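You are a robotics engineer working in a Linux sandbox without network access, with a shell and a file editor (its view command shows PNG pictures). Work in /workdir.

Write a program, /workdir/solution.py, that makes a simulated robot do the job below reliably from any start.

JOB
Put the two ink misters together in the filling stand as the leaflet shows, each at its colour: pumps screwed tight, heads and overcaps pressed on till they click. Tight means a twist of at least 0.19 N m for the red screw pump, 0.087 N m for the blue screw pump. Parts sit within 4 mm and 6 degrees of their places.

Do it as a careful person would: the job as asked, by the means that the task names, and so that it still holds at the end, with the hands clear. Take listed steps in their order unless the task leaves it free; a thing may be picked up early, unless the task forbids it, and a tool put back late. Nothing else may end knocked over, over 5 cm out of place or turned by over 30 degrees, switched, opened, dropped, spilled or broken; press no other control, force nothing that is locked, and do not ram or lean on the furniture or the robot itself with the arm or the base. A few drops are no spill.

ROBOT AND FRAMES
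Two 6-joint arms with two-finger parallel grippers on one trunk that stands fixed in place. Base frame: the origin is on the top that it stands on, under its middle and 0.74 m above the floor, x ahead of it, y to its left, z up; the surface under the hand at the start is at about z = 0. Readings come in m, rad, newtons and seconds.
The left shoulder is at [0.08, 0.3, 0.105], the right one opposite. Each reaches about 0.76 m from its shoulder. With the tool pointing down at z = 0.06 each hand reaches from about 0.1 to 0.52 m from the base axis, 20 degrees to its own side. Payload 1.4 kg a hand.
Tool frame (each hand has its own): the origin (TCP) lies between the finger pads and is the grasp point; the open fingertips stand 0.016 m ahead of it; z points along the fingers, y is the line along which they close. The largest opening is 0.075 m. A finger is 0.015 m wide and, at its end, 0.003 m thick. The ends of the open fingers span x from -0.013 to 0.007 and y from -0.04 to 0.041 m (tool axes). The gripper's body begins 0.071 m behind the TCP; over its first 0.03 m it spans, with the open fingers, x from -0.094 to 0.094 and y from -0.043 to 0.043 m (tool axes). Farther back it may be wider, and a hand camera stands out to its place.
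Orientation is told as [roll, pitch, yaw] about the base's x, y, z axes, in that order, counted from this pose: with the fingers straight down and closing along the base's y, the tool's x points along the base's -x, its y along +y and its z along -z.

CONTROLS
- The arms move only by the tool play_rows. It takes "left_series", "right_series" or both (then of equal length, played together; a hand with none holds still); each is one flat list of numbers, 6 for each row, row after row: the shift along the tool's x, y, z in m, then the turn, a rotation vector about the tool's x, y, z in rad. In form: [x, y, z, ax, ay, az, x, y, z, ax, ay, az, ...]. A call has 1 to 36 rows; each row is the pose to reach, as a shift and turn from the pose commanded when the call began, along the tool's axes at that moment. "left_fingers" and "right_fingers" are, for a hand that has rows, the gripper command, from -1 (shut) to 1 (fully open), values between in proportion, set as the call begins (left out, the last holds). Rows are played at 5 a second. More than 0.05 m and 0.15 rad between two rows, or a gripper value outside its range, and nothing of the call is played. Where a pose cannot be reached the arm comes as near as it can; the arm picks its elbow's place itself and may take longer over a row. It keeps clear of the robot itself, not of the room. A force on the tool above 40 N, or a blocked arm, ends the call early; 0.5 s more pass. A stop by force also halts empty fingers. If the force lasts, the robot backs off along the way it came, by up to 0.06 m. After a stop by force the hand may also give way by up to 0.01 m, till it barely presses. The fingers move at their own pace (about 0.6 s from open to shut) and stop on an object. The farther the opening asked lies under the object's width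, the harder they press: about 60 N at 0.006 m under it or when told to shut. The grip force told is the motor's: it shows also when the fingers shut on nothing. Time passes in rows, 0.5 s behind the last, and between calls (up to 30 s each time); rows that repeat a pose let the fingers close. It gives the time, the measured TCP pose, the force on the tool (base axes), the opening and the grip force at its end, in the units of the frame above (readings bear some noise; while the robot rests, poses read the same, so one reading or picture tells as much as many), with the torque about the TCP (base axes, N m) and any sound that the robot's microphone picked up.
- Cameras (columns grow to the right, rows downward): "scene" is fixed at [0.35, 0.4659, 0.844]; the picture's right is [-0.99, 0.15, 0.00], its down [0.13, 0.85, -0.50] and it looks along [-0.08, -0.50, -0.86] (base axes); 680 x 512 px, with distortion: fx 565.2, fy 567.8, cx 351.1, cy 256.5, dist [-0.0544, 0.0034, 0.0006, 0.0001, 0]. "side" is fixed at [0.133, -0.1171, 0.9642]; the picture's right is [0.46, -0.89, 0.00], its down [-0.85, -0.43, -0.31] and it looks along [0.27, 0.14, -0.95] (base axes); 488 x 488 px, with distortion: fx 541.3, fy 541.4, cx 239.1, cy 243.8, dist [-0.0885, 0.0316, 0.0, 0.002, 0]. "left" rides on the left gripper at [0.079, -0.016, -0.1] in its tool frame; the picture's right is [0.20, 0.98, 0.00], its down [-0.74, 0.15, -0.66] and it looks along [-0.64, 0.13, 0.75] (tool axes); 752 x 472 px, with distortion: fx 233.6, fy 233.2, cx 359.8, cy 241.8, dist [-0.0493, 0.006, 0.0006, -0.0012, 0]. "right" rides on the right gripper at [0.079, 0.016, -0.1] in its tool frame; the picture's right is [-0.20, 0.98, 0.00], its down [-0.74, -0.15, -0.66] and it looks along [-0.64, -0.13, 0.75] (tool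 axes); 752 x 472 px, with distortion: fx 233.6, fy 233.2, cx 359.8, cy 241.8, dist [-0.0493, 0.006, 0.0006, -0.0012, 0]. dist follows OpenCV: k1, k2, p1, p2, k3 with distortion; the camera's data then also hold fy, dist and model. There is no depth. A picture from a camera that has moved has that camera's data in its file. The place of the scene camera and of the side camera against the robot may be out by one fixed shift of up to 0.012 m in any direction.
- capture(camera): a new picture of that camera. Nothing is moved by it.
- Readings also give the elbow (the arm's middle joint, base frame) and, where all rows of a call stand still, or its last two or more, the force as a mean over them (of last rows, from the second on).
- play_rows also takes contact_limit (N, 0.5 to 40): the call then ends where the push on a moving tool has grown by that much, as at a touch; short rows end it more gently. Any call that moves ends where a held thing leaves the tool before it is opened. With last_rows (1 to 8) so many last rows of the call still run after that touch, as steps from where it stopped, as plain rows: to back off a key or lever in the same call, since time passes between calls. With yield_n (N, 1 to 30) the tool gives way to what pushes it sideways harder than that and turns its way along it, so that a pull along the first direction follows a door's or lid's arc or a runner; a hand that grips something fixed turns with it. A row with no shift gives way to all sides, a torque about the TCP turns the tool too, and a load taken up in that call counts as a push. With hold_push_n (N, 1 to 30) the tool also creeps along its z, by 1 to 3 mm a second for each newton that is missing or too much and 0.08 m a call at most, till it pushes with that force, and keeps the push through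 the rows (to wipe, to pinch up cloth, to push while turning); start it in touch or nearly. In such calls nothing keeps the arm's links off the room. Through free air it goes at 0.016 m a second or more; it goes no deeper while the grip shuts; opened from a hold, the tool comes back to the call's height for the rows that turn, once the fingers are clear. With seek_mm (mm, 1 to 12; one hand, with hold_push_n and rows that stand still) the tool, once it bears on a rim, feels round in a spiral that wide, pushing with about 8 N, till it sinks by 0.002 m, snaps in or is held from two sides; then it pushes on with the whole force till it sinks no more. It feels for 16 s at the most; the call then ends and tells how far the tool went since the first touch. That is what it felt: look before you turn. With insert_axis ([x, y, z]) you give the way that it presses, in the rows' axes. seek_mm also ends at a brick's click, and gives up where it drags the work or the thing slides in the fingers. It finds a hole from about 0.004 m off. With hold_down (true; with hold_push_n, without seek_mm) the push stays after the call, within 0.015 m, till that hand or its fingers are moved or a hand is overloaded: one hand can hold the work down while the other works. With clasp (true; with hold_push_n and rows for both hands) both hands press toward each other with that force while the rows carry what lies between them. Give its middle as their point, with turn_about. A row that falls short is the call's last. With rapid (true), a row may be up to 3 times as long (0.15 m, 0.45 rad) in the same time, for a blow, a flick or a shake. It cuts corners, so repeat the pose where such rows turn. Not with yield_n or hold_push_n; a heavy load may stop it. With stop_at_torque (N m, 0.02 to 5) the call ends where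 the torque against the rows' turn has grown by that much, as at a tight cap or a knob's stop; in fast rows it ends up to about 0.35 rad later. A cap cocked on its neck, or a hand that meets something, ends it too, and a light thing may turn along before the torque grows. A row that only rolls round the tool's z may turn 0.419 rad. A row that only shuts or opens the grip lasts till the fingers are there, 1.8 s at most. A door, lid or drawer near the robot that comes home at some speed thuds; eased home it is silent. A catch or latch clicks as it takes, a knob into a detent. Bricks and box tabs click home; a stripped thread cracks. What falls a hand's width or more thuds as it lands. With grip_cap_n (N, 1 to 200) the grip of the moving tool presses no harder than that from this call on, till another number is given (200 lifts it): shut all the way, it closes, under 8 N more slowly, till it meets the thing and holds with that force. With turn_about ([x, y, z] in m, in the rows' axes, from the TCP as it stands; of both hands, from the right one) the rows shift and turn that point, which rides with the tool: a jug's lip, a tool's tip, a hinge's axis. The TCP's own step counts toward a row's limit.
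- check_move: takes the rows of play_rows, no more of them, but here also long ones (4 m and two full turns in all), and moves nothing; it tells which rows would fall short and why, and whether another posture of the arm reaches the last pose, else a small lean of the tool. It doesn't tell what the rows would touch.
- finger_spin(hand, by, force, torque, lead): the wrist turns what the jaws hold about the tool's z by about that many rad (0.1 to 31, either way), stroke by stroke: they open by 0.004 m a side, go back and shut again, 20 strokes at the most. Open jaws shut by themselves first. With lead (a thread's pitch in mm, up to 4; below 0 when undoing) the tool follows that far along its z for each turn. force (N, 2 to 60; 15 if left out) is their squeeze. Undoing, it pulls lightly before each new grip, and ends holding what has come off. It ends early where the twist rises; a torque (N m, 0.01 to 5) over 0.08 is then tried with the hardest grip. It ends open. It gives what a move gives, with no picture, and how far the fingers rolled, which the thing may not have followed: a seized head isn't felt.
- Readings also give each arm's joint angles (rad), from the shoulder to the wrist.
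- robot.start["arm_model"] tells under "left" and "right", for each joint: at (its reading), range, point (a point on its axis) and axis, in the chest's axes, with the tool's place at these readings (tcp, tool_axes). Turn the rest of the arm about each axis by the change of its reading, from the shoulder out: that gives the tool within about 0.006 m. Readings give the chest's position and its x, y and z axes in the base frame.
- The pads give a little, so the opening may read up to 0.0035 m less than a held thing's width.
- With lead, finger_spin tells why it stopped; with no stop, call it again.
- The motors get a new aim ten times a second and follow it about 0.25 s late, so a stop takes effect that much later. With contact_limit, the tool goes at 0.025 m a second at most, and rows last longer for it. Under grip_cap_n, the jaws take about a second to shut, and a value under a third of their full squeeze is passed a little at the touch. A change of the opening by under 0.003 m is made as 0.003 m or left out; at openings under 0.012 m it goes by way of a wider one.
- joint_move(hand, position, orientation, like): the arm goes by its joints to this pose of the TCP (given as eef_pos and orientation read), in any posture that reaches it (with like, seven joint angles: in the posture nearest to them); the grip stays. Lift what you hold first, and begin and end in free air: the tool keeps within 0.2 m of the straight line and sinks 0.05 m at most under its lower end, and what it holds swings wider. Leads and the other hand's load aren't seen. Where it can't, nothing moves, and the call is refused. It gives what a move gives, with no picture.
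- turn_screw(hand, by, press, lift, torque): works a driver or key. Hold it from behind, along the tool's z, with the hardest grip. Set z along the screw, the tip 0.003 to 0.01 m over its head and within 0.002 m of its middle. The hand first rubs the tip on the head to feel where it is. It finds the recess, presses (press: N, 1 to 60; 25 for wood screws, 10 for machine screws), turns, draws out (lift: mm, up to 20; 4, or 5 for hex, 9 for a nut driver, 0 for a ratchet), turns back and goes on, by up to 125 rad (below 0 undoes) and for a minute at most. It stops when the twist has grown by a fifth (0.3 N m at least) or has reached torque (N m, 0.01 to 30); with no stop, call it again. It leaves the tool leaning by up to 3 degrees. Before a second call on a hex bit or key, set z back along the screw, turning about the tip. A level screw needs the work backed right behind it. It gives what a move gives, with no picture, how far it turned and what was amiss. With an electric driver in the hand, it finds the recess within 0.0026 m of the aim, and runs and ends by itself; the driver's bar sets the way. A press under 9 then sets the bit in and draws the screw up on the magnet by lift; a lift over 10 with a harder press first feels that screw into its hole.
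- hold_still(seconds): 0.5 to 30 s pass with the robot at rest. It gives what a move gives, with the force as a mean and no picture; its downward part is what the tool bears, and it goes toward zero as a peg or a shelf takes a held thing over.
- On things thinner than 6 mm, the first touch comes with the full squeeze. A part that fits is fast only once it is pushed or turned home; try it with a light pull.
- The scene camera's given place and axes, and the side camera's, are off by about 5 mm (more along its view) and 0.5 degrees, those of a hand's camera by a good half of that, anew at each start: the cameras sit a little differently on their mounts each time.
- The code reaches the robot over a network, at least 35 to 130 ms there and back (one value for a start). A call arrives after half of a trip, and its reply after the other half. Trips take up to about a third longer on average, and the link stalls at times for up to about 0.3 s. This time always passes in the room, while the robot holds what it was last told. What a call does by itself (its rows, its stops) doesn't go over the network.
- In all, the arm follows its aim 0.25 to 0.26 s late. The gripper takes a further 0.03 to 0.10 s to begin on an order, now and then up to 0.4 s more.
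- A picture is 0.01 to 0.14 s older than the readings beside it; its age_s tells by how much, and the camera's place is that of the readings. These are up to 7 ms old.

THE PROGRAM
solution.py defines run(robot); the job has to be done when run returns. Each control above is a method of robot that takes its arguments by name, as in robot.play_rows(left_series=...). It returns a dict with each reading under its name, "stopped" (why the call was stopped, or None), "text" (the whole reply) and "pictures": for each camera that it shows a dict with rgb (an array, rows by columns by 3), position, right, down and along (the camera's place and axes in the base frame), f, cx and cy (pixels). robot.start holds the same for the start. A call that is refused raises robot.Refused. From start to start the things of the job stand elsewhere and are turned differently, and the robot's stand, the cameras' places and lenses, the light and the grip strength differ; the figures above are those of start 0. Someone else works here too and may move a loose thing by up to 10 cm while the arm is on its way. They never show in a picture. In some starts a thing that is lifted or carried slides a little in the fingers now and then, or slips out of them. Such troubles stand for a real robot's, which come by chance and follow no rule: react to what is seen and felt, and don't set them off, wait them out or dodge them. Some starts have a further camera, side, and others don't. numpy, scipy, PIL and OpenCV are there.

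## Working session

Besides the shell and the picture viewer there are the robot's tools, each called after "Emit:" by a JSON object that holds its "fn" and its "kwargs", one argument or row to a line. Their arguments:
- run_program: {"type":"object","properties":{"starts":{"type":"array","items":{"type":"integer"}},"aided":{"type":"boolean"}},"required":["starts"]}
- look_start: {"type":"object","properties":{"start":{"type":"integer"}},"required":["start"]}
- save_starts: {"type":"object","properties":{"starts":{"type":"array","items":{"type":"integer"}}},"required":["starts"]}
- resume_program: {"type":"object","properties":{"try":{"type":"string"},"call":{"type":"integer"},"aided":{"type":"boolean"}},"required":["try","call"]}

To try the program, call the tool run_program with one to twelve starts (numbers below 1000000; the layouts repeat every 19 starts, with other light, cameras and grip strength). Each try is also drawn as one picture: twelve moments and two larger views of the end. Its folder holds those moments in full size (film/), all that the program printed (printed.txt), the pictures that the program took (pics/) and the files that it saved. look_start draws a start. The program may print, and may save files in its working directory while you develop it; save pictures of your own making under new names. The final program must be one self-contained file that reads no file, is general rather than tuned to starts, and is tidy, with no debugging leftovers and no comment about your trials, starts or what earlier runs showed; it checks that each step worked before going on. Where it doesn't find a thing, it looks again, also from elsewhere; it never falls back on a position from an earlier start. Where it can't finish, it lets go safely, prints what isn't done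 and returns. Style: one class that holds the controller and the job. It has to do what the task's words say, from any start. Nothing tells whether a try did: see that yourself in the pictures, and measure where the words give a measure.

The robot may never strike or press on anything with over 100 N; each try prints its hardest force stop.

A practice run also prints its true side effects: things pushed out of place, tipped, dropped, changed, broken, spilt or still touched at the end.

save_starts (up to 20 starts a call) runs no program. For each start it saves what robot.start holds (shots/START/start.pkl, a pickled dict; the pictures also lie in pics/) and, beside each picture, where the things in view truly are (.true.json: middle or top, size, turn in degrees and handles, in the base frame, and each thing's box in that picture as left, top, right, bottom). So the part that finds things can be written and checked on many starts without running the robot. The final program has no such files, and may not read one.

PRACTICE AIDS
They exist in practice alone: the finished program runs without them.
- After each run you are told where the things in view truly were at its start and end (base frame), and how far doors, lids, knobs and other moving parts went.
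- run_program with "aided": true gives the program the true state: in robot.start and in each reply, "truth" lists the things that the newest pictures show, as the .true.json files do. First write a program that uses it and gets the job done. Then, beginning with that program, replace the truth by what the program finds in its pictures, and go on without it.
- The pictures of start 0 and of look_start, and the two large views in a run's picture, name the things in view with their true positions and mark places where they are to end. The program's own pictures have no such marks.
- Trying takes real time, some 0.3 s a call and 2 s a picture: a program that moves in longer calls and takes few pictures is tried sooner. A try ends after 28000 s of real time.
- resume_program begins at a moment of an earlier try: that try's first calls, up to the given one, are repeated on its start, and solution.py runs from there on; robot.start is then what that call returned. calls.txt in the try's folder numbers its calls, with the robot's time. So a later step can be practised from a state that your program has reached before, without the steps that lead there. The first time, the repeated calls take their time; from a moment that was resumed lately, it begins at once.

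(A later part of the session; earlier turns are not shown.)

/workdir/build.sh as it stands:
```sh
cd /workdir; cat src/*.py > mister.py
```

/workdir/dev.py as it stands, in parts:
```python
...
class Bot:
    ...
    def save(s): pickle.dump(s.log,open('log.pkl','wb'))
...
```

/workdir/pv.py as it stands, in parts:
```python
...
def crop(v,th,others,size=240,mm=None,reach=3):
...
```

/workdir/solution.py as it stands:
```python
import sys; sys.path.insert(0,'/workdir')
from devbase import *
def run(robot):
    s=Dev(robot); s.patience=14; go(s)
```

Emit:
{"fn": "run_program", "kwargs": {
  "starts": [1011,1069,1090,1066,1039,1027,1073,1059],
  "aided": true
}}

```text
start 1011: the program ran to its end; ended at 1265 s after 480 calls; force stops 0; side effects: none; picture: runs/081_start1011/film.png
truly, at the start (base frame, m): filling stand middle [0.275, 0.1, 0.023], turned -90.0 degrees; red spray bottle middle [0.401, 0.299, 0.051], turned -66.0 degrees; blue spray bottle middle [0.333, 0.106, 0.051], turned 1.0 degrees; red screw pump middle [0.375, -0.173, 0.066], turned -90.0 degrees; red spray head middle [0.258, -0.068, 0.015], turned 2.0 degrees; red overcap middle [0.331, 0.306, 0.021], turned -93.0 degrees; blue screw pump middle [0.375, -0.107, 0.066], turned -90.0 degrees; blue spray head middle [0.283, 0.248, 0.015], turned -70.0 degrees; blue overcap middle [0.367, 0.0, 0.021], turned -53.0 degrees; pump rack middle [0.375, -0.14, 0.045], turned -90.0 degrees; mister project board middle [0.305, 0.1, 0.004], turned -90.0 degrees; mister leaflet middle [0.575, 0.1, 0.133], turned -90.0 degrees; folded teal t-shirt middle [0.276, -0.704, 0.01], turned -91.0 degrees; folded teal t-shirt middle [0.271, -0.709, 0.03], turned -89.0 degrees
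truly, at the end (base frame, m): filling stand middle [0.275, 0.1, 0.023], turned -90.0 degrees; red spray bottle middle [0.285, 0.145, 0.055], turned 87.0 degrees; blue spray bottle middle [0.284, 0.055, 0.055], turned 164.0 degrees; red screw pump middle [0.285, 0.145, 0.072], turned 135.0 degrees; red spray head middle [0.285, 0.145, 0.121], turned 31.0 degrees; red overcap middle [0.285, 0.145, 0.12], turned 110.0 degrees; blue screw pump middle [0.284, 0.055, 0.072], turned 122.0 degrees; blue overcap middle [0.284, 0.055, 0.12], turned -96.0 degrees; pump rack middle [0.375, -0.14, 0.045], turned -90.0 degrees; mister project board middle [0.305, 0.1, 0.004], turned -90.0 degrees; folded teal t-shirt middle [0.271, -0.709, 0.03], turned -89.0 degrees; folded teal t-shirt middle [0.276, -0.704, 0.01], turned -91.0 degrees; mister leaflet middle [0.575, 0.1, 0.133], turned -90.0 degrees
Both misters are put together.
calls 480 t 1265

start 1069: the program ran to its end; ended at 1448 s after 581 calls; force stops 0; side effects: none; picture: runs/081_start1069/film.png
truly, at the start (base frame, m): filling stand middle [0.327, 0.043, 0.023], turned 150.0 degrees; red spray bottle middle [0.308, 0.205, 0.051], turned -89.0 degrees; blue spray bottle middle [0.446, 0.169, 0.051], turned -132.0 degrees; red screw pump middle [0.41, -0.266, 0.066], turned -84.0 degrees; red spray head middle [0.374, -0.13, 0.015], turned -52.0 degrees; red overcap middle [0.355, 0.173, 0.021], turned -1.0 degrees; blue screw pump middle [0.413, -0.197, 0.066], turned -90.0 degrees; blue spray head middle [0.28, 0.157, 0.015], turned 14.0 degrees; blue overcap middle [0.405, -0.09, 0.021], turned 176.0 degrees; pump rack middle [0.413, -0.23, 0.045], turned -90.0 degrees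; mister project board middle [0.343, 0.01, 0.004], turned -90.0 degrees; mister leaflet middle [0.628, 0.012, 0.133], turned -91.0 degrees
truly, at the end (base frame, m): filling stand middle [0.327, 0.043, 0.023], turned 150.0 degrees; red spray bottle middle [0.362, 0.013, 0.055], turned 14.0 degrees; blue spray bottle middle [0.285, 0.057, 0.055], turned 20.0 degrees; red screw pump middle [0.362, 0.013, 0.072], turned 80.0 degrees; red spray head middle [0.362, 0.013, 0.121], turned -44.0 degrees; red overcap middle [0.362, 0.013, 0.12], turned 69.0 degrees; blue screw pump middle [0.285, 0.057, 0.072], turned 132.0 degrees; blue overcap middle [0.285, 0.057, 0.12], turned 69.0 degrees; pump rack middle [0.413, -0.231, 0.045], turned -90.0 degrees; mister project board middle [0.343, 0.01, 0.004], turned -90.0 degrees
Both misters are put together.
calls 581 t 1448 390:the left arm was stopped: stopped in row 8 (left hand): the held thing left the tool; the commanded pose is now the measured one

start 1090: the program ran to its end; ended at 1122 s after 442 calls; force stops 0; side effects: none; picture: runs/081_start1090/film.png
truly, at the start (base frame, m): filling stand middle [0.282, 0.013, 0.023], turned 76.0 degrees; red spray bottle middle [0.383, 0.049, 0.051], turned 1.0 degrees; blue spray bottle middle [0.381, -0.02, 0.051], turned -155.0 degrees; red screw pump middle [0.425, -0.273, 0.066], turned -90.0 degrees; red spray head middle [0.281, -0.13, 0.015], turned -114.0 degrees; red overcap middle [0.285, 0.179, 0.021], turned -167.0 degrees; blue screw pump middle [0.425, -0.207, 0.066], turned -90.0 degrees; blue spray head middle [0.325, 0.13, 0.015], turned -90.0 degrees; blue overcap middle [0.481, -0.041, 0.021], turned 166.0 degrees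; pump rack middle [0.425, -0.24, 0.045], turned -90.0 degrees; mister project board middle [0.355, 0.0, 0.004], turned -90.0 degrees; mister leaflet middle [0.625, 0.0, 0.133], turned -90.0 degrees
truly, at the end (base frame, m): filling stand middle [0.282, 0.013, 0.023], turned 75.0 degrees; red spray bottle middle [0.264, -0.03, 0.055], turned -161.0 degrees; blue spray bottle middle [0.287, 0.058, 0.055], turned 32.0 degrees; red screw pump middle [0.264, -0.03, 0.072], turned 151.0 degrees; red spray head middle [0.264, -0.03, 0.121], turned -72.0 degrees; red overcap middle [0.264, -0.03, 0.12], turned -69.0 degrees; blue screw pump middle [0.287, 0.058, 0.072], turned 135.0 degrees; blue overcap middle [0.287, 0.058, 0.12], turned -168.0 degrees; pump rack middle [0.426, -0.24, 0.045], turned -90.0 degrees; mister project board middle [0.355, 0.0, 0.004], turned -90.0 degrees
Both misters are put together.
calls 442 t 1122

start 1066: the program ran to its end; ended at 1120 s after 446 calls; force stops 0; side effects: none; picture: runs/081_start1066/film.png
truly, at the start (base frame, m): filling stand middle [0.291, 0.074, 0.023], turned 150.0 degrees; red spray bottle middle [0.455, 0.09, 0.051], turned -100.0 degrees; blue spray bottle middle [0.35, 0.264, 0.051], turned 82.0 degrees; red screw pump middle [0.425, -0.173, 0.066], turned -90.0 degrees; red spray head middle [0.282, -0.033, 0.015], turned -62.0 degrees; red overcap middle [0.367, 0.323, 0.021], turned 123.0 degrees; blue screw pump middle [0.425, -0.107, 0.066], turned -90.0 degrees; blue spray head middle [0.289, 0.206, 0.015], turned 41.0 degrees; blue overcap middle [0.455, 0.02, 0.024], turned -90.0 degrees; pump rack middle [0.425, -0.14, 0.045], turned -90.0 degrees; mister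 project board middle [0.355, 0.1, 0.004], turned -90.0 degrees; mister leaflet middle [0.625, 0.1, 0.133], turned -90.0 degrees; folded teal t-shirt middle [0.326, -0.704, 0.01], turned -91.0 degrees; folded teal t-shirt middle [0.321, -0.709, 0.03], turned -89.0 degrees
truly, at the end (base frame, m): filling stand middle [0.291, 0.074, 0.023], turned 150.0 degrees; red spray bottle middle [0.327, 0.045, 0.055], turned 62.0 degrees; blue spray bottle middle [0.249, 0.089, 0.055], turned -148.0 degrees; red screw pump middle [0.327, 0.045, 0.072], turned 121.0 degrees; red spray head middle [0.327, 0.045, 0.121], turned -71.0 degrees; red overcap middle [0.327, 0.045, 0.12], turned 90.0 degrees; blue screw pump middle [0.249, 0.089, 0.072], turned 121.0 degrees; blue spray head middle [0.249, 0.089, 0.121], turned 30.0 degrees; blue overcap middle [0.249, 0.089, 0.12], turned -90.0 degrees; pump rack middle [0.425, -0.14, 0.045], turned -90.0 degrees; mister project board middle [0.355, 0.1, 0.004], turned -90.0 degrees; folded teal t-shirt middle [0.321, -0.709, 0.03], turned -89.0 degrees; folded teal t-shirt middle [0.326, -0.704, 0.01], turned -91.0 degrees; mister leaflet middle [0.625, 0.1, 0.133], turned -90.0 degrees
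Both misters are put together.
calls 446 t 1120

start 1039: the program ran to its end; ended at 1609 s after 567 calls; force stops 0; side effects: none; picture: runs/081_start1039/film.png
truly, at the start (base frame, m): filling stand middle [0.325, 0.0, 0.023], turned -90.0 degrees; red spray bottle middle [0.411, 0.027, 0.051], turned 167.0 degrees; blue spray bottle middle [0.411, 0.187, 0.051], turned 114.0 degrees; red screw pump middle [0.425, -0.273, 0.066], turned -90.0 degrees; red spray head middle [0.362, -0.131, 0.015], turned -5.0 degrees; red overcap middle [0.331, 0.185, 0.021], turned -92.0 degrees; blue screw pump middle [0.425, -0.207, 0.066], turned -90.0 degrees; blue spray head middle [0.29, 0.14, 0.015], turned 35.0 degrees; blue overcap middle [0.379, -0.051, 0.021], turned -85.0 degrees; pump rack middle [0.425, -0.24, 0.045], turned -90.0 degrees; mister project board middle [0.355, 0.0, 0.004], turned -90.0 degrees; mister leaflet middle [0.632, 0.06, 0.133], turned -90.0 degrees
truly, at the end (base frame, m): filling stand middle [0.325, 0.0, 0.023], turned -90.0 degrees; red spray bottle middle [0.334, 0.044, 0.055], turned -10.0 degrees; blue spray bottle middle [0.334, -0.044, 0.055], turned -92.0 degrees; red screw pump middle [0.334, 0.044, 0.072], turned 145.0 degrees; red spray head middle [0.334, 0.044, 0.121], turned -2.0 degrees; red overcap middle [0.334, 0.044, 0.12], turned 117.0 degrees; blue screw pump middle [0.334, -0.044, 0.072], turned 121.0 degrees; blue spray head middle [0.334, -0.044, 0.121], turned -43.0 degrees; blue overcap middle [0.334, -0.044, 0.12], turned -90.0 degrees; pump rack middle [0.425, -0.24, 0.045], turned -90.0 degrees; mister project board middle [0.355, 0.0, 0.004], turned -90.0 degrees
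Both misters are put together.
calls 567 t 1609

start 1027: the program ran to its end; ended at 1190 s after 471 calls; force stops 0; side effects: none; picture: runs/081_start1027/film.png
truly, at the start (base frame, m): filling stand middle [0.327, 0.037, 0.023], turned 106.0 degrees; red spray bottle middle [0.474, -0.098, 0.051], turned 9.0 degrees; blue spray bottle middle [0.459, 0.044, 0.051], turned -99.0 degrees; red screw pump middle [0.425, -0.223, 0.066], turned -90.0 degrees; red spray head middle [0.305, -0.118, 0.015], turned -69.0 degrees; red overcap middle [0.366, 0.247, 0.021], turned 118.0 degrees; blue screw pump middle [0.425, -0.157, 0.066], turned -90.0 degrees; blue spray head middle [0.38, 0.203, 0.015], turned 24.0 degrees; blue overcap middle [0.456, -0.041, 0.021], turned 136.0 degrees; pump rack middle [0.425, -0.19, 0.045], turned -90.0 degrees; mister project board middle [0.355, 0.05, 0.004], turned -90.0 degrees; mister leaflet middle [0.625, 0.05, 0.133], turned -90.0 degrees
truly, at the end (base frame, m): filling stand middle [0.327, 0.037, 0.023], turned 106.0 degrees; red spray bottle middle [0.333, -0.007, 0.055], turned 161.0 degrees; blue spray bottle middle [0.307, 0.077, 0.055], turned 90.0 degrees; red screw pump middle [0.333, -0.007, 0.072], turned 81.0 degrees; red spray head middle [0.333, -0.007, 0.121], turned -87.0 degrees; red overcap middle [0.333, -0.007, 0.12], turned -167.0 degrees; blue screw pump middle [0.307, 0.077, 0.072], turned 130.0 degrees; blue overcap middle [0.307, 0.077, 0.12], turned 69.0 degrees; pump rack middle [0.425, -0.19, 0.045], turned -90.0 degrees; mister project board middle [0.355, 0.05, 0.004], turned -90.0 degrees; folded teal t-shirt middle [0.321, -0.759, 0.03], turned -89.0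 degrees; folded teal t-shirt middle [0.326, -0.754, 0.01], turned -91.0 degrees
Both misters are put together.
calls 471 t 1190 304:things have moved; 308:the red head isn't seen where it was

start 1073: the program ran to its end; ended at 1407 s after 530 calls; force stops 0; side effects: none; picture: runs/081_start1073/film.png
truly, at the start (base frame, m): filling stand middle [0.313, 0.097, 0.023], turned -91.0 degrees; red spray bottle middle [0.391, 0.104, 0.051], turned 129.0 degrees; blue spray bottle middle [0.307, 0.303, 0.051], turned -154.0 degrees; red screw pump middle [0.407, -0.179, 0.066], turned -91.0 degrees; red spray head middle [0.363, -0.009, 0.015], turned 111.0 degrees; red overcap middle [0.37, 0.279, 0.021], turned 38.0 degrees; blue screw pump middle [0.408, -0.113, 0.066], turned -91.0 degrees; blue spray head middle [0.378, 0.162, 0.015], turned 37.0 degrees; blue overcap middle [0.439, 0.02, 0.021], turned 102.0 degrees; pump rack middle [0.408, -0.146, 0.045], turned -91.0 degrees; mister project board middle [0.343, 0.096, 0.004], turned -91.0 degrees; mister leaflet middle [0.625, 0.1, 0.133], turned -90.0 degrees; folded teal t-shirt middle [0.326, -0.704, 0.01], turned -91.0 degrees; folded teal t-shirt middle [0.321, -0.709, 0.03], turned -89.0 degrees
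truly, at the end (base frame, m): filling stand middle [0.313, 0.097, 0.023], turned -92.0 degrees; red spray bottle middle [0.323, 0.14, 0.055], turned -48.0 degrees; blue spray bottle middle [0.321, 0.051, 0.055], turned -5.0 degrees; red screw pump middle [0.323, 0.14, 0.072], turned 120.0 degrees; red overcap middle [0.323, 0.14, 0.12], turned 173.0 degrees; blue screw pump middle [0.321, 0.051, 0.072], turned 116.0 degrees; blue overcap middle [0.321, 0.051, 0.12], turned 74.0 degrees; pump rack middle [0.408, -0.146, 0.045], turned -91.0 degrees; mister project board middle [0.343, 0.096, 0.004], turned -91.0 degrees; folded teal t-shirt middle [0.321, -0.709, 0.03], turned -89.0 degrees; folded teal t-shirt middle [0.326, -0.704, 0.01], turned -91.0 degrees; mister leaflet middle [0.625, 0.1, 0.133], turned -90.0 degrees
Both misters are put together.
calls 530 t 1407 478:the blue cap isn't seen where it was

start 1059: the program ran to its end; ended at 1206 s after 473 calls; force stops 0; side effects: none; picture: runs/081_start1059/film.png
truly, at the start (base frame, m): filling stand middle [0.242, 0.02, 0.023], turned 88.0 degrees; red spray bottle middle [0.243, 0.262, 0.051], turned 116.0 degrees; blue spray bottle middle [0.423, 0.203, 0.051], turned 156.0 degrees; red screw pump middle [0.375, -0.223, 0.066], turned -90.0 degrees; red spray head middle [0.244, -0.128, 0.015], turned 93.0 degrees; red overcap middle [0.304, 0.265, 0.021], turned -5.0 degrees; blue screw pump middle [0.375, -0.157, 0.066], turned -90.0 degrees; blue spray head middle [0.309, 0.207, 0.015], turned -62.0 degrees; blue overcap middle [0.392, -0.076, 0.021], turned -6.0 degrees; pump rack middle [0.375, -0.19, 0.045], turned -90.0 degrees; mister project board middle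 [0.305, 0.05, 0.004], turned -90.0 degrees; mister leaflet middle [0.575, 0.05, 0.133], turned -90.0 degrees
truly, at the end (base frame, m): filling stand middle [0.242, 0.02, 0.023], turned 88.0 degrees; red spray bottle middle [0.232, -0.024, 0.055], turned -153.0 degrees; blue spray bottle middle [0.237, 0.066, 0.055], turned -55.0 degrees; red screw pump middle [0.232, -0.024, 0.072], turned 130.0 degrees; red spray head middle [0.232, -0.024, 0.121], turned 142.0 degrees; red overcap middle [0.232, -0.024, 0.12], turned 164.0 degrees; blue screw pump middle [0.237, 0.066, 0.072], turned 133.0 degrees; blue overcap middle [0.237, 0.066, 0.12], turned 107.0 degrees; pump rack middle [0.375, -0.19, 0.045], turned -90.0 degrees; mister project board middle [0.305, 0.05, 0.004], turned -90.0 degrees; folded teal t-shirt middle [0.271, -0.759, 0.03], turned -89.0 degrees; folded teal t-shirt middle [0.276, -0.754, 0.01], turned -91.0 degrees; mister leaflet middle [0.575, 0.05, 0.133], turned -90.0 degrees
Both misters are put together.
calls 473 t 1206
```

```bash
cd /workdir; sh build.sh; cp mister.py solution.py; cp mister.py good_v82.py; rm -rf src_v82; cp -r src src_v82; awk 'length>120' solution.py; grep -n "open(\|import \|print(\|truth" solution.py; python3 -m pyflakes solution.py 2>/dev/null; wc solution.py; md5sum solution.py; df -h /workdir | tail -1
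```

```text
2:from contextlib import suppress
3:from itertools import product
4:from types import SimpleNamespace as Record
6:import cv2
7:import numpy as np
8:from scipy.spatial import ConvexHull
1868:            print("Both misters are put together.")
1870:            print(f"Stopped, since {trouble}. Not done: {', '.join(map(name_of, self.undone()))}.")
 1875 12197 98488 solution.py
5524e2c5b386f589a77224cd40c964dd  solution.py
/dev/vda        252G   24G   58G  30% /
```

Emit:
{"fn": "run_program", "kwargs": {
  "starts": [56,57,58,59,60,61,62,63,64,65]
}}

```text
start 56: the program ran to its end; ended at 1371 s after 518 calls; force stops 0; side effects: none; picture: runs/082_start56/film.png
truly, at the start (base frame, m): filling stand middle [0.325, 0.05, 0.023], turned -90.0 degrees; red spray bottle middle [0.391, 0.275, 0.051], turned -30.0 degrees; blue spray bottle middle [0.392, 0.031, 0.051], turned -172.0 degrees; red screw pump middle [0.425, -0.223, 0.066], turned -90.0 degrees; red spray head middle [0.348, -0.069, 0.015], turned -94.0 degrees; red overcap middle [0.344, 0.205, 0.021], turned -153.0 degrees; blue screw pump middle [0.425, -0.157, 0.066], turned -90.0 degrees; blue spray head middle [0.33, 0.16, 0.015], turned 116.0 degrees; blue overcap middle [0.394, -0.022, 0.021], turned 43.0 degrees; pump rack middle [0.425, -0.19, 0.045], turned -90.0 degrees; mister project board middle [0.355, 0.05, 0.004], turned -90.0 degrees; mister leaflet middle [0.625, 0.05, 0.133], turned -90.0 degrees
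truly, at the end (base frame, m): filling stand middle [0.325, 0.05, 0.023], turned -90.0 degrees; red spray bottle middle [0.334, 0.096, 0.055], turned -1.0 degrees; blue spray bottle middle [0.334, 0.005, 0.055], turned -43.0 degrees; red screw pump middle [0.334, 0.096, 0.072], turned 17.0 degrees; red spray head middle [0.334, 0.096, 0.121], turned -75.0 degrees; red overcap middle [0.334, 0.096, 0.12], turned 79.0 degrees; blue screw pump middle [0.334, 0.005, 0.072], turned 127.0 degrees; blue spray head middle [0.334, 0.005, 0.121], turned 144.0 degrees; blue overcap middle [0.334, 0.005, 0.12], turned 164.0 degrees; pump rack middle [0.425, -0.19, 0.045], turned -90.0 degrees; mister project board middle [0.355, 0.05, 0.004], turned -90.0 degrees; folded teal t-shirt middle [0.321, -0.759, 0.03], turned -89.0 degrees; folded teal t-shirt middle [0.326, -0.754, 0.01], turned -91.0 degrees
Both misters are put together.

start 57: the program ran to its end; ended at 1371 s after 523 calls; force stops 0; side effects: none; picture: runs/082_start57/film.png
truly, at the start (base frame, m): filling stand middle [0.315, 0.053, 0.023], turned -2.0 degrees; red spray bottle middle [0.323, -0.105, 0.051], turned 79.0 degrees; blue spray bottle middle [0.385, 0.134, 0.051], turned -104.0 degrees; red screw pump middle [0.425, -0.173, 0.066], turned -90.0 degrees; red spray head middle [0.349, -0.038, 0.015], turned -115.0 degrees; red overcap middle [0.366, 0.292, 0.021], turned -88.0 degrees; blue screw pump middle [0.425, -0.107, 0.066], turned -90.0 degrees; blue spray head middle [0.287, 0.266, 0.015], turned 109.0 degrees; blue overcap middle [0.473, -0.001, 0.021], turned 166.0 degrees; pump rack middle [0.425, -0.14, 0.045], turned -90.0 degrees; mister project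 board middle [0.355, 0.1, 0.004], turned -90.0 degrees; mister leaflet middle [0.629, 0.09, 0.133], turned -91.0 degrees; folded teal t-shirt middle [0.326, -0.704, 0.01], turned -91.0 degrees; folded teal t-shirt middle [0.321, -0.709, 0.03], turned -89.0 degrees
truly, at the end (base frame, m): filling stand middle [0.315, 0.053, 0.023], turned -3.0 degrees; red spray bottle middle [0.272, 0.062, 0.055], turned 130.0 degrees; blue spray bottle middle [0.362, 0.059, 0.055], turned 16.0 degrees; red screw pump middle [0.272, 0.062, 0.072], turned -17.0 degrees; red overcap middle [0.272, 0.062, 0.12], turned 176.0 degrees; blue screw pump middle [0.362, 0.059, 0.072], turned 63.0 degrees; blue overcap middle [0.362, 0.059, 0.12], turned -86.0 degrees; pump rack middle [0.425, -0.14, 0.045], turned -90.0 degrees; mister project board middle [0.355, 0.1, 0.004], turned -90.0 degrees; folded teal t-shirt middle [0.321, -0.709, 0.03], turned -89.0 degrees; folded teal t-shirt middle [0.326, -0.704, 0.01], turned -91.0 degrees
Both misters are put together.

start 58: the program ran to its end; ended at 1628 s after 594 calls; force stops 0; side effects: none; picture: runs/082_start58/film.png
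truly, at the start (base frame, m): filling stand middle [0.327, 0.037, 0.023], turned 106.0 degrees; red spray bottle middle [0.474, -0.098, 0.051], turned 9.0 degrees; blue spray bottle middle [0.459, 0.044, 0.051], turned -99.0 degrees; red screw pump middle [0.425, -0.223, 0.066], turned -90.0 degrees; red spray head middle [0.305, -0.118, 0.015], turned -69.0 degrees; red overcap middle [0.366, 0.247, 0.021], turned 118.0 degrees; blue screw pump middle [0.425, -0.157, 0.066], turned -90.0 degrees; blue spray head middle [0.38, 0.203, 0.015], turned 24.0 degrees; blue overcap middle [0.456, -0.041, 0.021], turned 136.0 degrees; pump rack middle [0.425, -0.19, 0.045], turned -90.0 degrees; mister project board middle [0.355, 0.05, 0.004], turned -90.0 degrees; mister leaflet middle [0.625, 0.05, 0.133], turned -90.0 degrees
truly, at the end (base frame, m): filling stand middle [0.327, 0.037, 0.023], turned 106.0 degrees; red spray bottle middle [0.331, -0.008, 0.055], turned -138.0 degrees; blue spray bottle middle [0.308, 0.078, 0.055], turned 36.0 degrees; red screw pump middle [0.331, -0.008, 0.072], turned 143.0 degrees; red spray head middle [0.331, -0.008, 0.121], turned -69.0 degrees; red overcap middle [0.331, -0.008, 0.12], turned -173.0 degrees; blue screw pump middle [0.308, 0.078, 0.072], turned 136.0 degrees; blue overcap middle [0.308, 0.078, 0.12], turned -98.0 degrees; pump rack middle [0.425, -0.19, 0.045], turned -90.0 degrees; mister project board middle [0.355, 0.05, 0.004], turned -90.0 degrees; folded teal t-shirt middle [0.321, -0.759, 0.03], turned -89.0 degrees; folded teal t-shirt middle [0.326, -0.754, 0.01], turned -91.0 degrees
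Both misters are put together.

start 59: the program ran to its end; ended at 1951 s after 706 calls; force stops 0; side effects: none; picture: runs/082_start59/film.png
truly, at the start (base frame, m): filling stand middle [0.291, 0.074, 0.023], turned 150.0 degrees; red spray bottle middle [0.455, 0.09, 0.051], turned -100.0 degrees; blue spray bottle middle [0.35, 0.264, 0.051], turned 82.0 degrees; red screw pump middle [0.425, -0.173, 0.066], turned -90.0 degrees; red spray head middle [0.282, -0.033, 0.015], turned -62.0 degrees; red overcap middle [0.367, 0.323, 0.021], turned 123.0 degrees; blue screw pump middle [0.425, -0.107, 0.066], turned -90.0 degrees; blue spray head middle [0.289, 0.206, 0.015], turned 41.0 degrees; blue overcap middle [0.455, 0.02, 0.024], turned -90.0 degrees; pump rack middle [0.425, -0.14, 0.045], turned -90.0 degrees; mister project board middle [0.355, 0.1, 0.004], turned -90.0 degrees; mister leaflet middle [0.625, 0.1, 0.133], turned -90.0 degrees; folded teal t-shirt middle [0.326, -0.704, 0.01], turned -91.0 degrees; folded teal t-shirt middle [0.321, -0.709, 0.03], turned -89.0 degrees
truly, at the end (base frame, m): filling stand middle [0.291, 0.074, 0.023], turned 150.0 degrees; red spray bottle middle [0.327, 0.045, 0.055], turned 80.0 degrees; blue spray bottle middle [0.249, 0.09, 0.055], turned -129.0 degrees; red screw pump middle [0.327, 0.045, 0.072], turned 132.0 degrees; red spray head middle [0.327, 0.045, 0.121], turned -71.0 degrees; red overcap middle [0.327, 0.045, 0.12], turned 79.0 degrees; blue screw pump middle [0.249, 0.09, 0.072], turned 133.0 degrees; blue spray head middle [0.249, 0.09, 0.121], turned 23.0 degrees; blue overcap middle [0.249, 0.09, 0.12], turned -99.0 degrees; pump rack middle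 [0.425, -0.14, 0.045], turned -90.0 degrees; mister project board middle [0.355, 0.1, 0.004], turned -90.0 degrees; folded teal t-shirt middle [0.321, -0.709, 0.03], turned -89.0 degrees; folded teal t-shirt middle [0.326, -0.704, 0.01], turned -91.0 degrees; mister leaflet middle [0.625, 0.1, 0.133], turned -90.0 degrees
Both misters are put together.

start 60: the program ran to its end; ended at 1268 s after 490 calls; force stops 0; side effects: none; picture: runs/082_start60/film.png
truly, at the start (base frame, m): filling stand middle [0.295, -0.027, 0.023], turned 88.0 degrees; red spray bottle middle [0.452, 0.161, 0.051], turned -93.0 degrees; blue spray bottle middle [0.393, 0.195, 0.051], turned 165.0 degrees; red screw pump middle [0.425, -0.273, 0.066], turned -90.0 degrees; red spray head middle [0.294, -0.166, 0.015], turned -176.0 degrees; red overcap middle [0.335, 0.2, 0.024], turned -90.0 degrees; blue screw pump middle [0.425, -0.207, 0.066], turned -90.0 degrees; blue spray head middle [0.33, 0.112, 0.015], turned -114.0 degrees; blue overcap middle [0.397, -0.045, 0.021], turned 1.0 degrees; pump rack middle [0.425, -0.24, 0.045], turned -90.0 degrees; mister project board middle [0.355, 0.0, 0.004], turned -90.0 degrees; mister leaflet middle [0.625, 0.0, 0.133], turned -90.0 degrees
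truly, at the end (base frame, m): filling stand middle [0.295, -0.027, 0.023], turned 88.0 degrees; red spray bottle middle [0.284, -0.071, 0.055], turned 47.0 degrees; blue spray bottle middle [0.29, 0.017, 0.055], turned -45.0 degrees; red screw pump middle [0.284, -0.071, 0.072], turned 130.0 degrees; red spray head middle [0.284, -0.071, 0.121], turned -177.0 degrees; red overcap middle [0.284, -0.071, 0.12], turned -71.0 degrees; blue screw pump middle [0.29, 0.017, 0.072], turned 131.0 degrees; blue spray head middle [0.29, 0.017, 0.121], turned -158.0 degrees; blue overcap middle [0.29, 0.017, 0.12], turned -154.0 degrees; pump rack middle [0.425, -0.24, 0.045], turned -90.0 degrees; mister project board middle [0.355, 0.0, 0.004], turned -90.0 degrees
Both misters are put together.

start 61: the program ran to its end; ended at 1250 s after 486 calls; force stops 0; side effects: none; picture: runs/082_start61/film.png
truly, at the start (base frame, m): filling stand middle [0.275, 0.1, 0.023], turned -90.0 degrees; red spray bottle middle [0.401, 0.299, 0.051], turned -66.0 degrees; blue spray bottle middle [0.333, 0.106, 0.051], turned 1.0 degrees; red screw pump middle [0.375, -0.173, 0.066], turned -90.0 degrees; red spray head middle [0.258, -0.068, 0.015], turned 2.0 degrees; red overcap middle [0.331, 0.306, 0.021], turned -93.0 degrees; blue screw pump middle [0.375, -0.107, 0.066], turned -90.0 degrees; blue spray head middle [0.283, 0.248, 0.015], turned -70.0 degrees; blue overcap middle [0.367, 0.0, 0.021], turned -53.0 degrees; pump rack middle [0.375, -0.14, 0.045], turned -90.0 degrees; mister project board middle [0.305, 0.1, 0.004], turned -90.0 degrees; mister leaflet middle [0.575, 0.1, 0.133], turned -90.0 degrees; folded teal t-shirt middle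 [0.276, -0.704, 0.01], turned -91.0 degrees; folded teal t-shirt middle [0.271, -0.709, 0.03], turned -89.0 degrees
truly, at the end (base frame, m): filling stand middle [0.275, 0.1, 0.023], turned -90.0 degrees; red spray bottle middle [0.284, 0.144, 0.055], turned 81.0 degrees; blue spray bottle middle [0.282, 0.056, 0.055], turned 159.0 degrees; red screw pump middle [0.284, 0.144, 0.072], turned 129.0 degrees; red spray head middle [0.284, 0.144, 0.121], turned 31.0 degrees; red overcap middle [0.284, 0.144, 0.12], turned 124.0 degrees; blue screw pump middle [0.282, 0.056, 0.072], turned 117.0 degrees; blue spray head middle [0.282, 0.056, 0.121], turned -109.0 degrees; blue overcap middle [0.282, 0.056, 0.12], turned -75.0 degrees; pump rack middle [0.375, -0.14, 0.045], turned -90.0 degrees; mister project board middle [0.305, 0.1, 0.004], turned -90.0 degrees; folded teal t-shirt middle [0.271, -0.709, 0.03], turned -89.0 degrees; folded teal t-shirt middle [0.276, -0.704, 0.01], turned -91.0 degrees; mister leaflet middle [0.575, 0.1, 0.133], turned -90.0 degrees
Both misters are put together.

start 62: the program ran to its end; ended at 1297 s after 488 calls; force stops 0; side effects: none; picture: runs/082_start62/film.png
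truly, at the start (base frame, m): filling stand middle [0.327, 0.043, 0.023], turned 150.0 degrees; red spray bottle middle [0.308, 0.205, 0.051], turned -89.0 degrees; blue spray bottle middle [0.446, 0.169, 0.051], turned -132.0 degrees; red screw pump middle [0.41, -0.266, 0.066], turned -84.0 degrees; red spray head middle [0.374, -0.13, 0.015], turned -52.0 degrees; red overcap middle [0.355, 0.173, 0.021], turned -1.0 degrees; blue screw pump middle [0.413, -0.197, 0.066], turned -90.0 degrees; blue spray head middle [0.28, 0.157, 0.015], turned 14.0 degrees; blue overcap middle [0.405, -0.09, 0.021], turned 176.0 degrees; pump rack middle [0.413, -0.23, 0.045], turned -90.0 degrees; mister project board middle [0.343, 0.01, 0.004], turned -90.0 degrees; mister leaflet middle [0.628, 0.012, 0.133], turned -91.0 degrees
truly, at the end (base frame, m): filling stand middle [0.327, 0.043, 0.023], turned 150.0 degrees; red spray bottle middle [0.364, 0.013, 0.055], turned 22.0 degrees; blue spray bottle middle [0.285, 0.057, 0.055], turned -126.0 degrees; red screw pump middle [0.364, 0.013, 0.072], turned 89.0 degrees; red spray head middle [0.364, 0.013, 0.121], turned -20.0 degrees; red overcap middle [0.364, 0.013, 0.12], turned 74.0 degrees; blue screw pump middle [0.285, 0.057, 0.072], turned -14.0 degrees; blue spray head middle [0.285, 0.057, 0.121], turned -24.0 degrees; blue overcap middle [0.285, 0.057, 0.12], turned -155.0 degrees; pump rack middle [0.413, -0.231, 0.045], turned -90.0 degrees; mister project board middle [0.343, 0.01, 0.004], turned -90.0 degrees
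Both misters are put together.

start 63: the program ran to its end; ended at 1716 s after 625 calls; force stops 0; side effects: none; picture: runs/082_start63/film.png
truly, at the start (base frame, m): filling stand middle [0.325, 0.0, 0.023], turned -90.0 degrees; red spray bottle middle [0.46, 0.023, 0.051], turned -136.0 degrees; blue spray bottle middle [0.399, 0.195, 0.051], turned -1.0 degrees; red screw pump middle [0.425, -0.273, 0.066], turned -90.0 degrees; red spray head middle [0.301, -0.163, 0.015], turned -24.0 degrees; red overcap middle [0.319, 0.176, 0.021], turned -30.0 degrees; blue screw pump middle [0.425, -0.207, 0.066], turned -90.0 degrees; blue spray head middle [0.338, 0.115, 0.015], turned 17.0 degrees; blue overcap middle [0.389, -0.054, 0.021], turned 5.0 degrees; pump rack middle [0.425, -0.24, 0.045], turned -90.0 degrees; mister project board middle [0.355, 0.0, 0.004], turned -90.0 degrees; mister leaflet middle [0.629, 0.02, 0.133], turned -89.0 degrees
truly, at the end (base frame, m): filling stand middle [0.325, 0.0, 0.023], turned -90.0 degrees; red spray bottle middle [0.334, 0.046, 0.055], turned 55.0 degrees; blue spray bottle middle [0.334, -0.044, 0.055], turned 158.0 degrees; red screw pump middle [0.334, 0.046, 0.072], turned 150.0 degrees; red spray head middle [0.334, 0.046, 0.121], turned 8.0 degrees; red overcap middle [0.334, 0.046, 0.12], turned 92.0 degrees; blue screw pump middle [0.334, -0.044, 0.072], turned 125.0 degrees; blue spray head middle [0.334, -0.044, 0.121], turned -25.0 degrees; blue overcap middle [0.334, -0.044, 0.12], turned -116.0 degrees; pump rack middle [0.425, -0.24, 0.045], turned -90.0 degrees; mister project board middle [0.355, 0.0, 0.004], turned -90.0 degrees
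Both misters are put together.

start 64: the program ran to its end; ended at 1270 s after 478 calls; force stops 0; side effects: none; picture: runs/082_start64/film.png
truly, at the start (base frame, m): filling stand middle [0.282, 0.013, 0.023], turned 76.0 degrees; red spray bottle middle [0.383, 0.049, 0.051], turned 1.0 degrees; blue spray bottle middle [0.381, -0.02, 0.051], turned -155.0 degrees; red screw pump middle [0.425, -0.273, 0.066], turned -90.0 degrees; red spray head middle [0.281, -0.13, 0.015], turned -114.0 degrees; red overcap middle [0.285, 0.179, 0.021], turned -167.0 degrees; blue screw pump middle [0.425, -0.207, 0.066], turned -90.0 degrees; blue spray head middle [0.325, 0.13, 0.015], turned -90.0 degrees; blue overcap middle [0.481, -0.041, 0.021], turned 166.0 degrees; pump rack middle [0.425, -0.24, 0.045], turned -90.0 degrees; mister project board middle [0.355, 0.0, 0.004], turned -90.0 degrees; mister leaflet middle [0.625, 0.0, 0.133], turned -90.0 degrees
truly, at the end (base frame, m): filling stand middle [0.282, 0.013, 0.023], turned 75.0 degrees; red spray bottle middle [0.263, -0.029, 0.055], turned -161.0 degrees; blue spray bottle middle [0.286, 0.059, 0.055], turned 32.0 degrees; red screw pump middle [0.263, -0.029, 0.072], turned 143.0 degrees; red spray head middle [0.263, -0.029, 0.121], turned -75.0 degrees; red overcap middle [0.263, -0.029, 0.12], turned -63.0 degrees; blue screw pump middle [0.286, 0.059, 0.072], turned 139.0 degrees; blue overcap middle [0.286, 0.059, 0.12], turned 65.0 degrees; pump rack middle [0.425, -0.24, 0.045], turned -90.0 degrees; mister project board middle [0.355, 0.0, 0.004], turned -90.0 degrees
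Both misters are put together.

start 65: the program ran to its end; ended at 1325 s after 522 calls; force stops 0; side effects: none; picture: runs/082_start65/film.png
truly, at the start (base frame, m): filling stand middle [0.378, 0.035, 0.023], turned 136.0 degrees; red spray bottle middle [0.27, -0.188, 0.051], turned 120.0 degrees; blue spray bottle middle [0.389, 0.215, 0.051], turned -108.0 degrees; red screw pump middle [0.412, -0.264, 0.066], turned -81.0 degrees; red spray head middle [0.317, -0.119, 0.015], turned -94.0 degrees; red overcap middle [0.326, 0.211, 0.024], turned -90.0 degrees; blue screw pump middle [0.412, -0.196, 0.066], turned -89.0 degrees; blue spray head middle [0.355, 0.156, 0.015], turned -60.0 degrees; blue overcap middle [0.462, -0.088, 0.021], turned -4.0 degrees; pump rack middle [0.414, -0.229, 0.045], turned -90.0 degrees; mister project board middle [0.345, 0.011, 0.004], turned -90.0 degrees; mister leaflet middle [0.625, 0.0, 0.133], turned -90.0 degrees
truly, at the end (base frame, m): filling stand middle [0.378, 0.035, 0.023], turned 135.0 degrees; red spray bottle middle [0.404, -0.003, 0.055], turned -68.0 degrees; blue spray bottle middle [0.342, 0.061, 0.055], turned 41.0 degrees; red screw pump middle [0.404, -0.003, 0.072], turned 135.0 degrees; red spray head middle [0.404, -0.003, 0.121], turned -154.0 degrees; red overcap middle [0.404, -0.003, 0.12], turned -174.0 degrees; blue screw pump middle [0.342, 0.061, 0.072], turned 122.0 degrees; blue overcap middle [0.342, 0.061, 0.12], turned -117.0 degrees; pump rack middle [0.414, -0.229, 0.045], turned -90.0 degrees; mister project board middle [0.345, 0.011, 0.004], turned -90.0 degrees
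Both misters are put together.
```

```bash
cd /workdir; md5sum solution.py runs/082_start56/solution.py; ls runs/082_start59 runs/082_start59/film; head -c 900 runs/082_start59/calls.txt; echo; for d in runs/082_*; do echo "$d snaps $(grep -c -i 'snap' $d/calls.txt) thud $(grep -c -i thud $d/calls.txt) crack $(grep -c -i crack $d/calls.txt) left $(grep -c 'left the tool' $d/calls.txt) stopped $(grep -c -i 'stop' $d/calls.txt)"; done
```

```text
5524e2c5b386f589a77224cd40c964dd  solution.py
5524e2c5b386f589a77224cd40c964dd  runs/082_start56/solution.py
runs/082_start59:
calls.txt
film
film.png
pics
printed.txt
solution.py

runs/082_start59/film:
00_0s.png
01_46s.png
02_109s.png
03_184s.png
04_298s.png
05_431s.png
06_676s.png
07_887s.png
08_1098s.png
09_1358s.png
10_1587s.png
11_1951s.png
1 1.4 s play_rows
2 2.9 s play_rows
3 3.7 s joint_move
4 6.1 s play_rows
5 6.9 s joint_move
6 8.7 s play_rows
7 8.8 s capture
8 12.1 s play_rows
9 12.2 s capture
10 15.7 s play_rows
11 15.8 s capture
12 17.9 s play_rows
13 18.1 s capture
14 21.0 s play_rows
15 21.1 s capture
16 23.2 s play_rows
17 23.3 s capture
18 26.0 s play_rows
19 26.1 s capture
20 28.2 s play_rows
21 28.3 s capture
22 29.8 s play_rows
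23 31.6 s play_rows
24 31.7 s capture
25 35.0 s play_rows
26 35.0 s capture
27 38.5 s play_rows
28 38.6 s capture
29 40.8 s play_rows
30 40.9 s capture
31 43.7 s play_rows
32 43.9 s capture
33 46.0 s play_rows
34 46.1 s capture
35 48.7 s play_rows
36 48.9 s capture
37 51.0 s play_rows
38 51.1 s capture
39 82.8 s play_rows
40 84.2 s play_rows
41 88.2 s play_rows
42 88.3 s capture
43 90.1 s play_rows
44 96.3 s play_rows
45 102.5 s play_rows
46 108.7 s play_rows
47 108.8 s capture
48 111.
runs/082_start56 snaps 0 thud 0 crack 0 left 0 stopped 0
runs/082_start57 snaps 0 thud 0 crack 0 left 0 stopped 0
runs/082_start58 snaps 0 thud 0 crack 0 left 0 stopped 0
runs/082_start59 snaps 0 thud 0 crack 0 left 0 stopped 0
runs/082_start60 snaps 0 thud 0 crack 0 left 0 stopped 0
runs/082_start61 snaps 0 thud 0 crack 0 left 0 stopped 0
runs/082_start62 snaps 0 thud 0 crack 0 left 0 stopped 0
runs/082_start63 snaps 0 thud 0 crack 0 left 0 stopped 0
runs/082_start64 snaps 0 thud 0 crack 0 left 0 stopped 0
runs/082_start65 snaps 0 thud 0 crack 0 left 0 stopped 0
```

View /workdir/runs/082_start59/film.png

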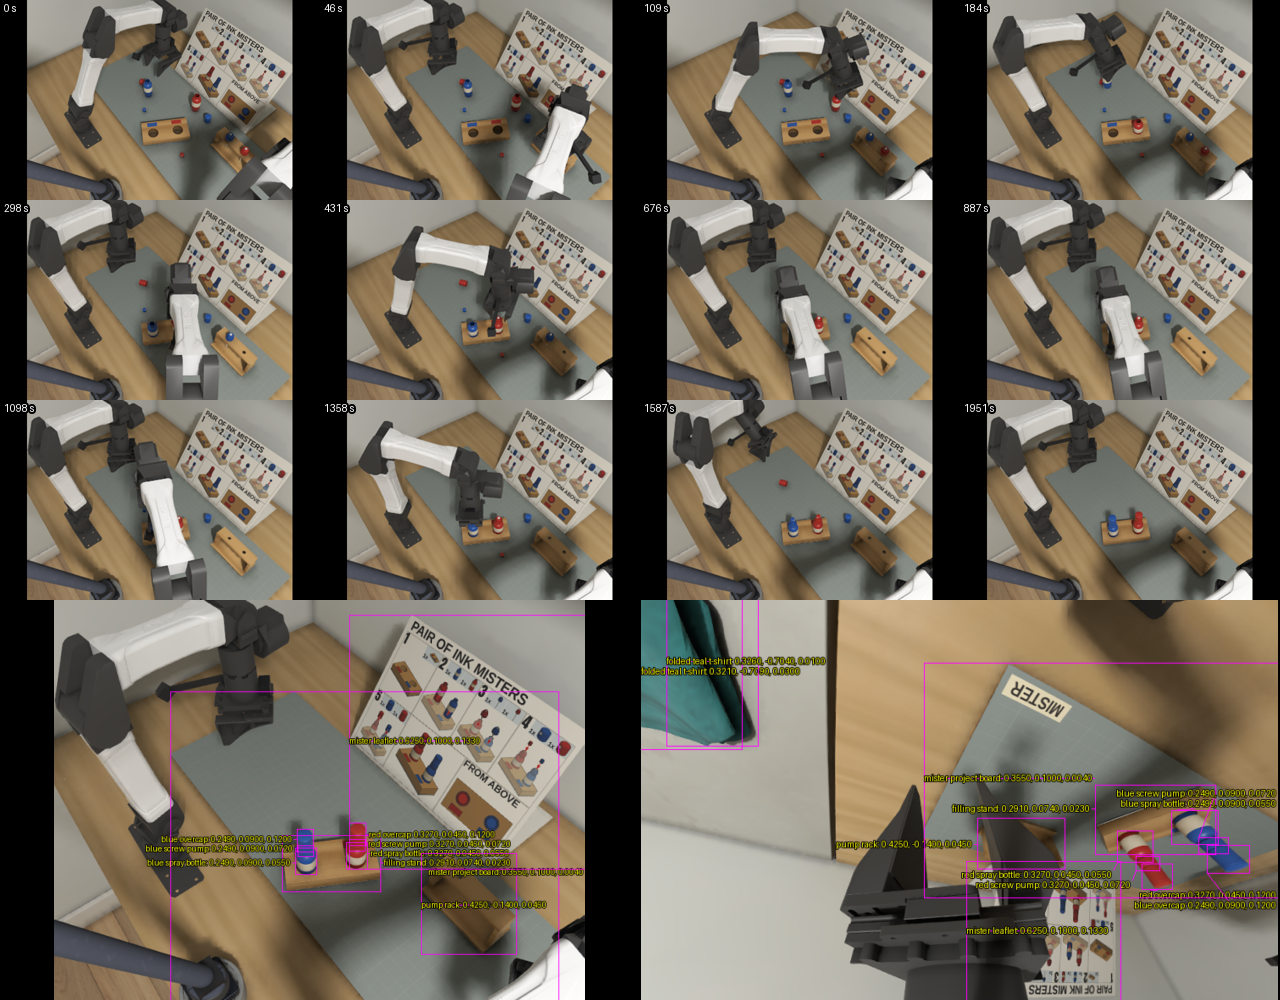

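```bash
cd /workdir; cat > cs.py <<'EOF'
from PIL import Image, ImageDraw
import sys,os,glob
run,a,b,step=sys.argv[1],int(sys.argv[2]),int(sys.argv[3]),int(sys.argv[4])
fs=[f for f in sorted(glob.glob(f'runs/{run}/pics/*_left.png')+glob.glob(f'runs/{run}/pics/*_right.png')) if a<=int(os.path.basename(f).split('_')[0])<=b][::step]
cols,w,h=10,190,170
S=Image.new('RGB',(cols*w,h*-(-len(fs)//cols)))
for i,f in enumerate(fs):
    im=Image.open(f).convert('RGB').crop((220,40,500,290)).resize((w,h)); ImageDraw.Draw(im).text((3,3),os.path.basename(f)[:5],fill=(255,255,0))
    S.paste(im,(i%cols*w,i//cols*h))
S.save(sys.argv[5]); print(len(fs),S.size)
EOF
awk '$2>600 && $2<1250 && /capture/{printf "%s(%d) ",$1,$2}' runs/082_start59/calls.txt; echo; python3 cs.py 082_start59 215 480 1 view/a.png
for d in runs/082_*; do echo $d $(grep -c joint_move $d/calls.txt) $(grep joint_move $d/calls.txt | cut -d' ' -f1 | tr '\n' ' '); done
```

```text
233(610) 237(629) 241(636) 243(638) 244(638) 248(657) 252(676) 256(682) 258(684) 259(685) 263(703) 267(710) 269(712) 270(712) 274(731) 278(750) 282(769) 286(775) 288(777) 289(777) 292(790) 296(809) 300(815) 302(817) 305(822) 310(843) 312(846) 313(846) 318(867) 322(886) 326(893) 328(895) 329(895) 333(914) 335(921) 339(927) 341(930) 342(930) 346(949) 350(955) 352(958) 353(958) 357(977) 359(983) 363(1002) 367(1008) 369(1011) 370(1011) 374(1030) 378(1049) 382(1055) 384(1057) 385(1057) 389(1076) 391(1083) 395(1089) 397(1091) 399(1093) 402(1098) 405(1106) 407(1109) 408(1109) 411(1118) 415(1124) 417(1127) 418(1127) 422(1146) 426(1164) 430(1171) 432(1173) 433(1174) 437(1192) 441(1199) 444(1204) 448(1214) 457(1240) 
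82 (1900, 1530)
runs/082_start56 2 3 5
runs/082_start57 2 3 5
runs/082_start58 2 3 5
runs/082_start59 3 3 5 557
runs/082_start60 2 3 5
runs/082_start61 2 3 5
runs/082_start62 2 3 5
runs/082_start63 2 3 5
runs/082_start64 2 3 5
runs/082_start65 2 3 5
```

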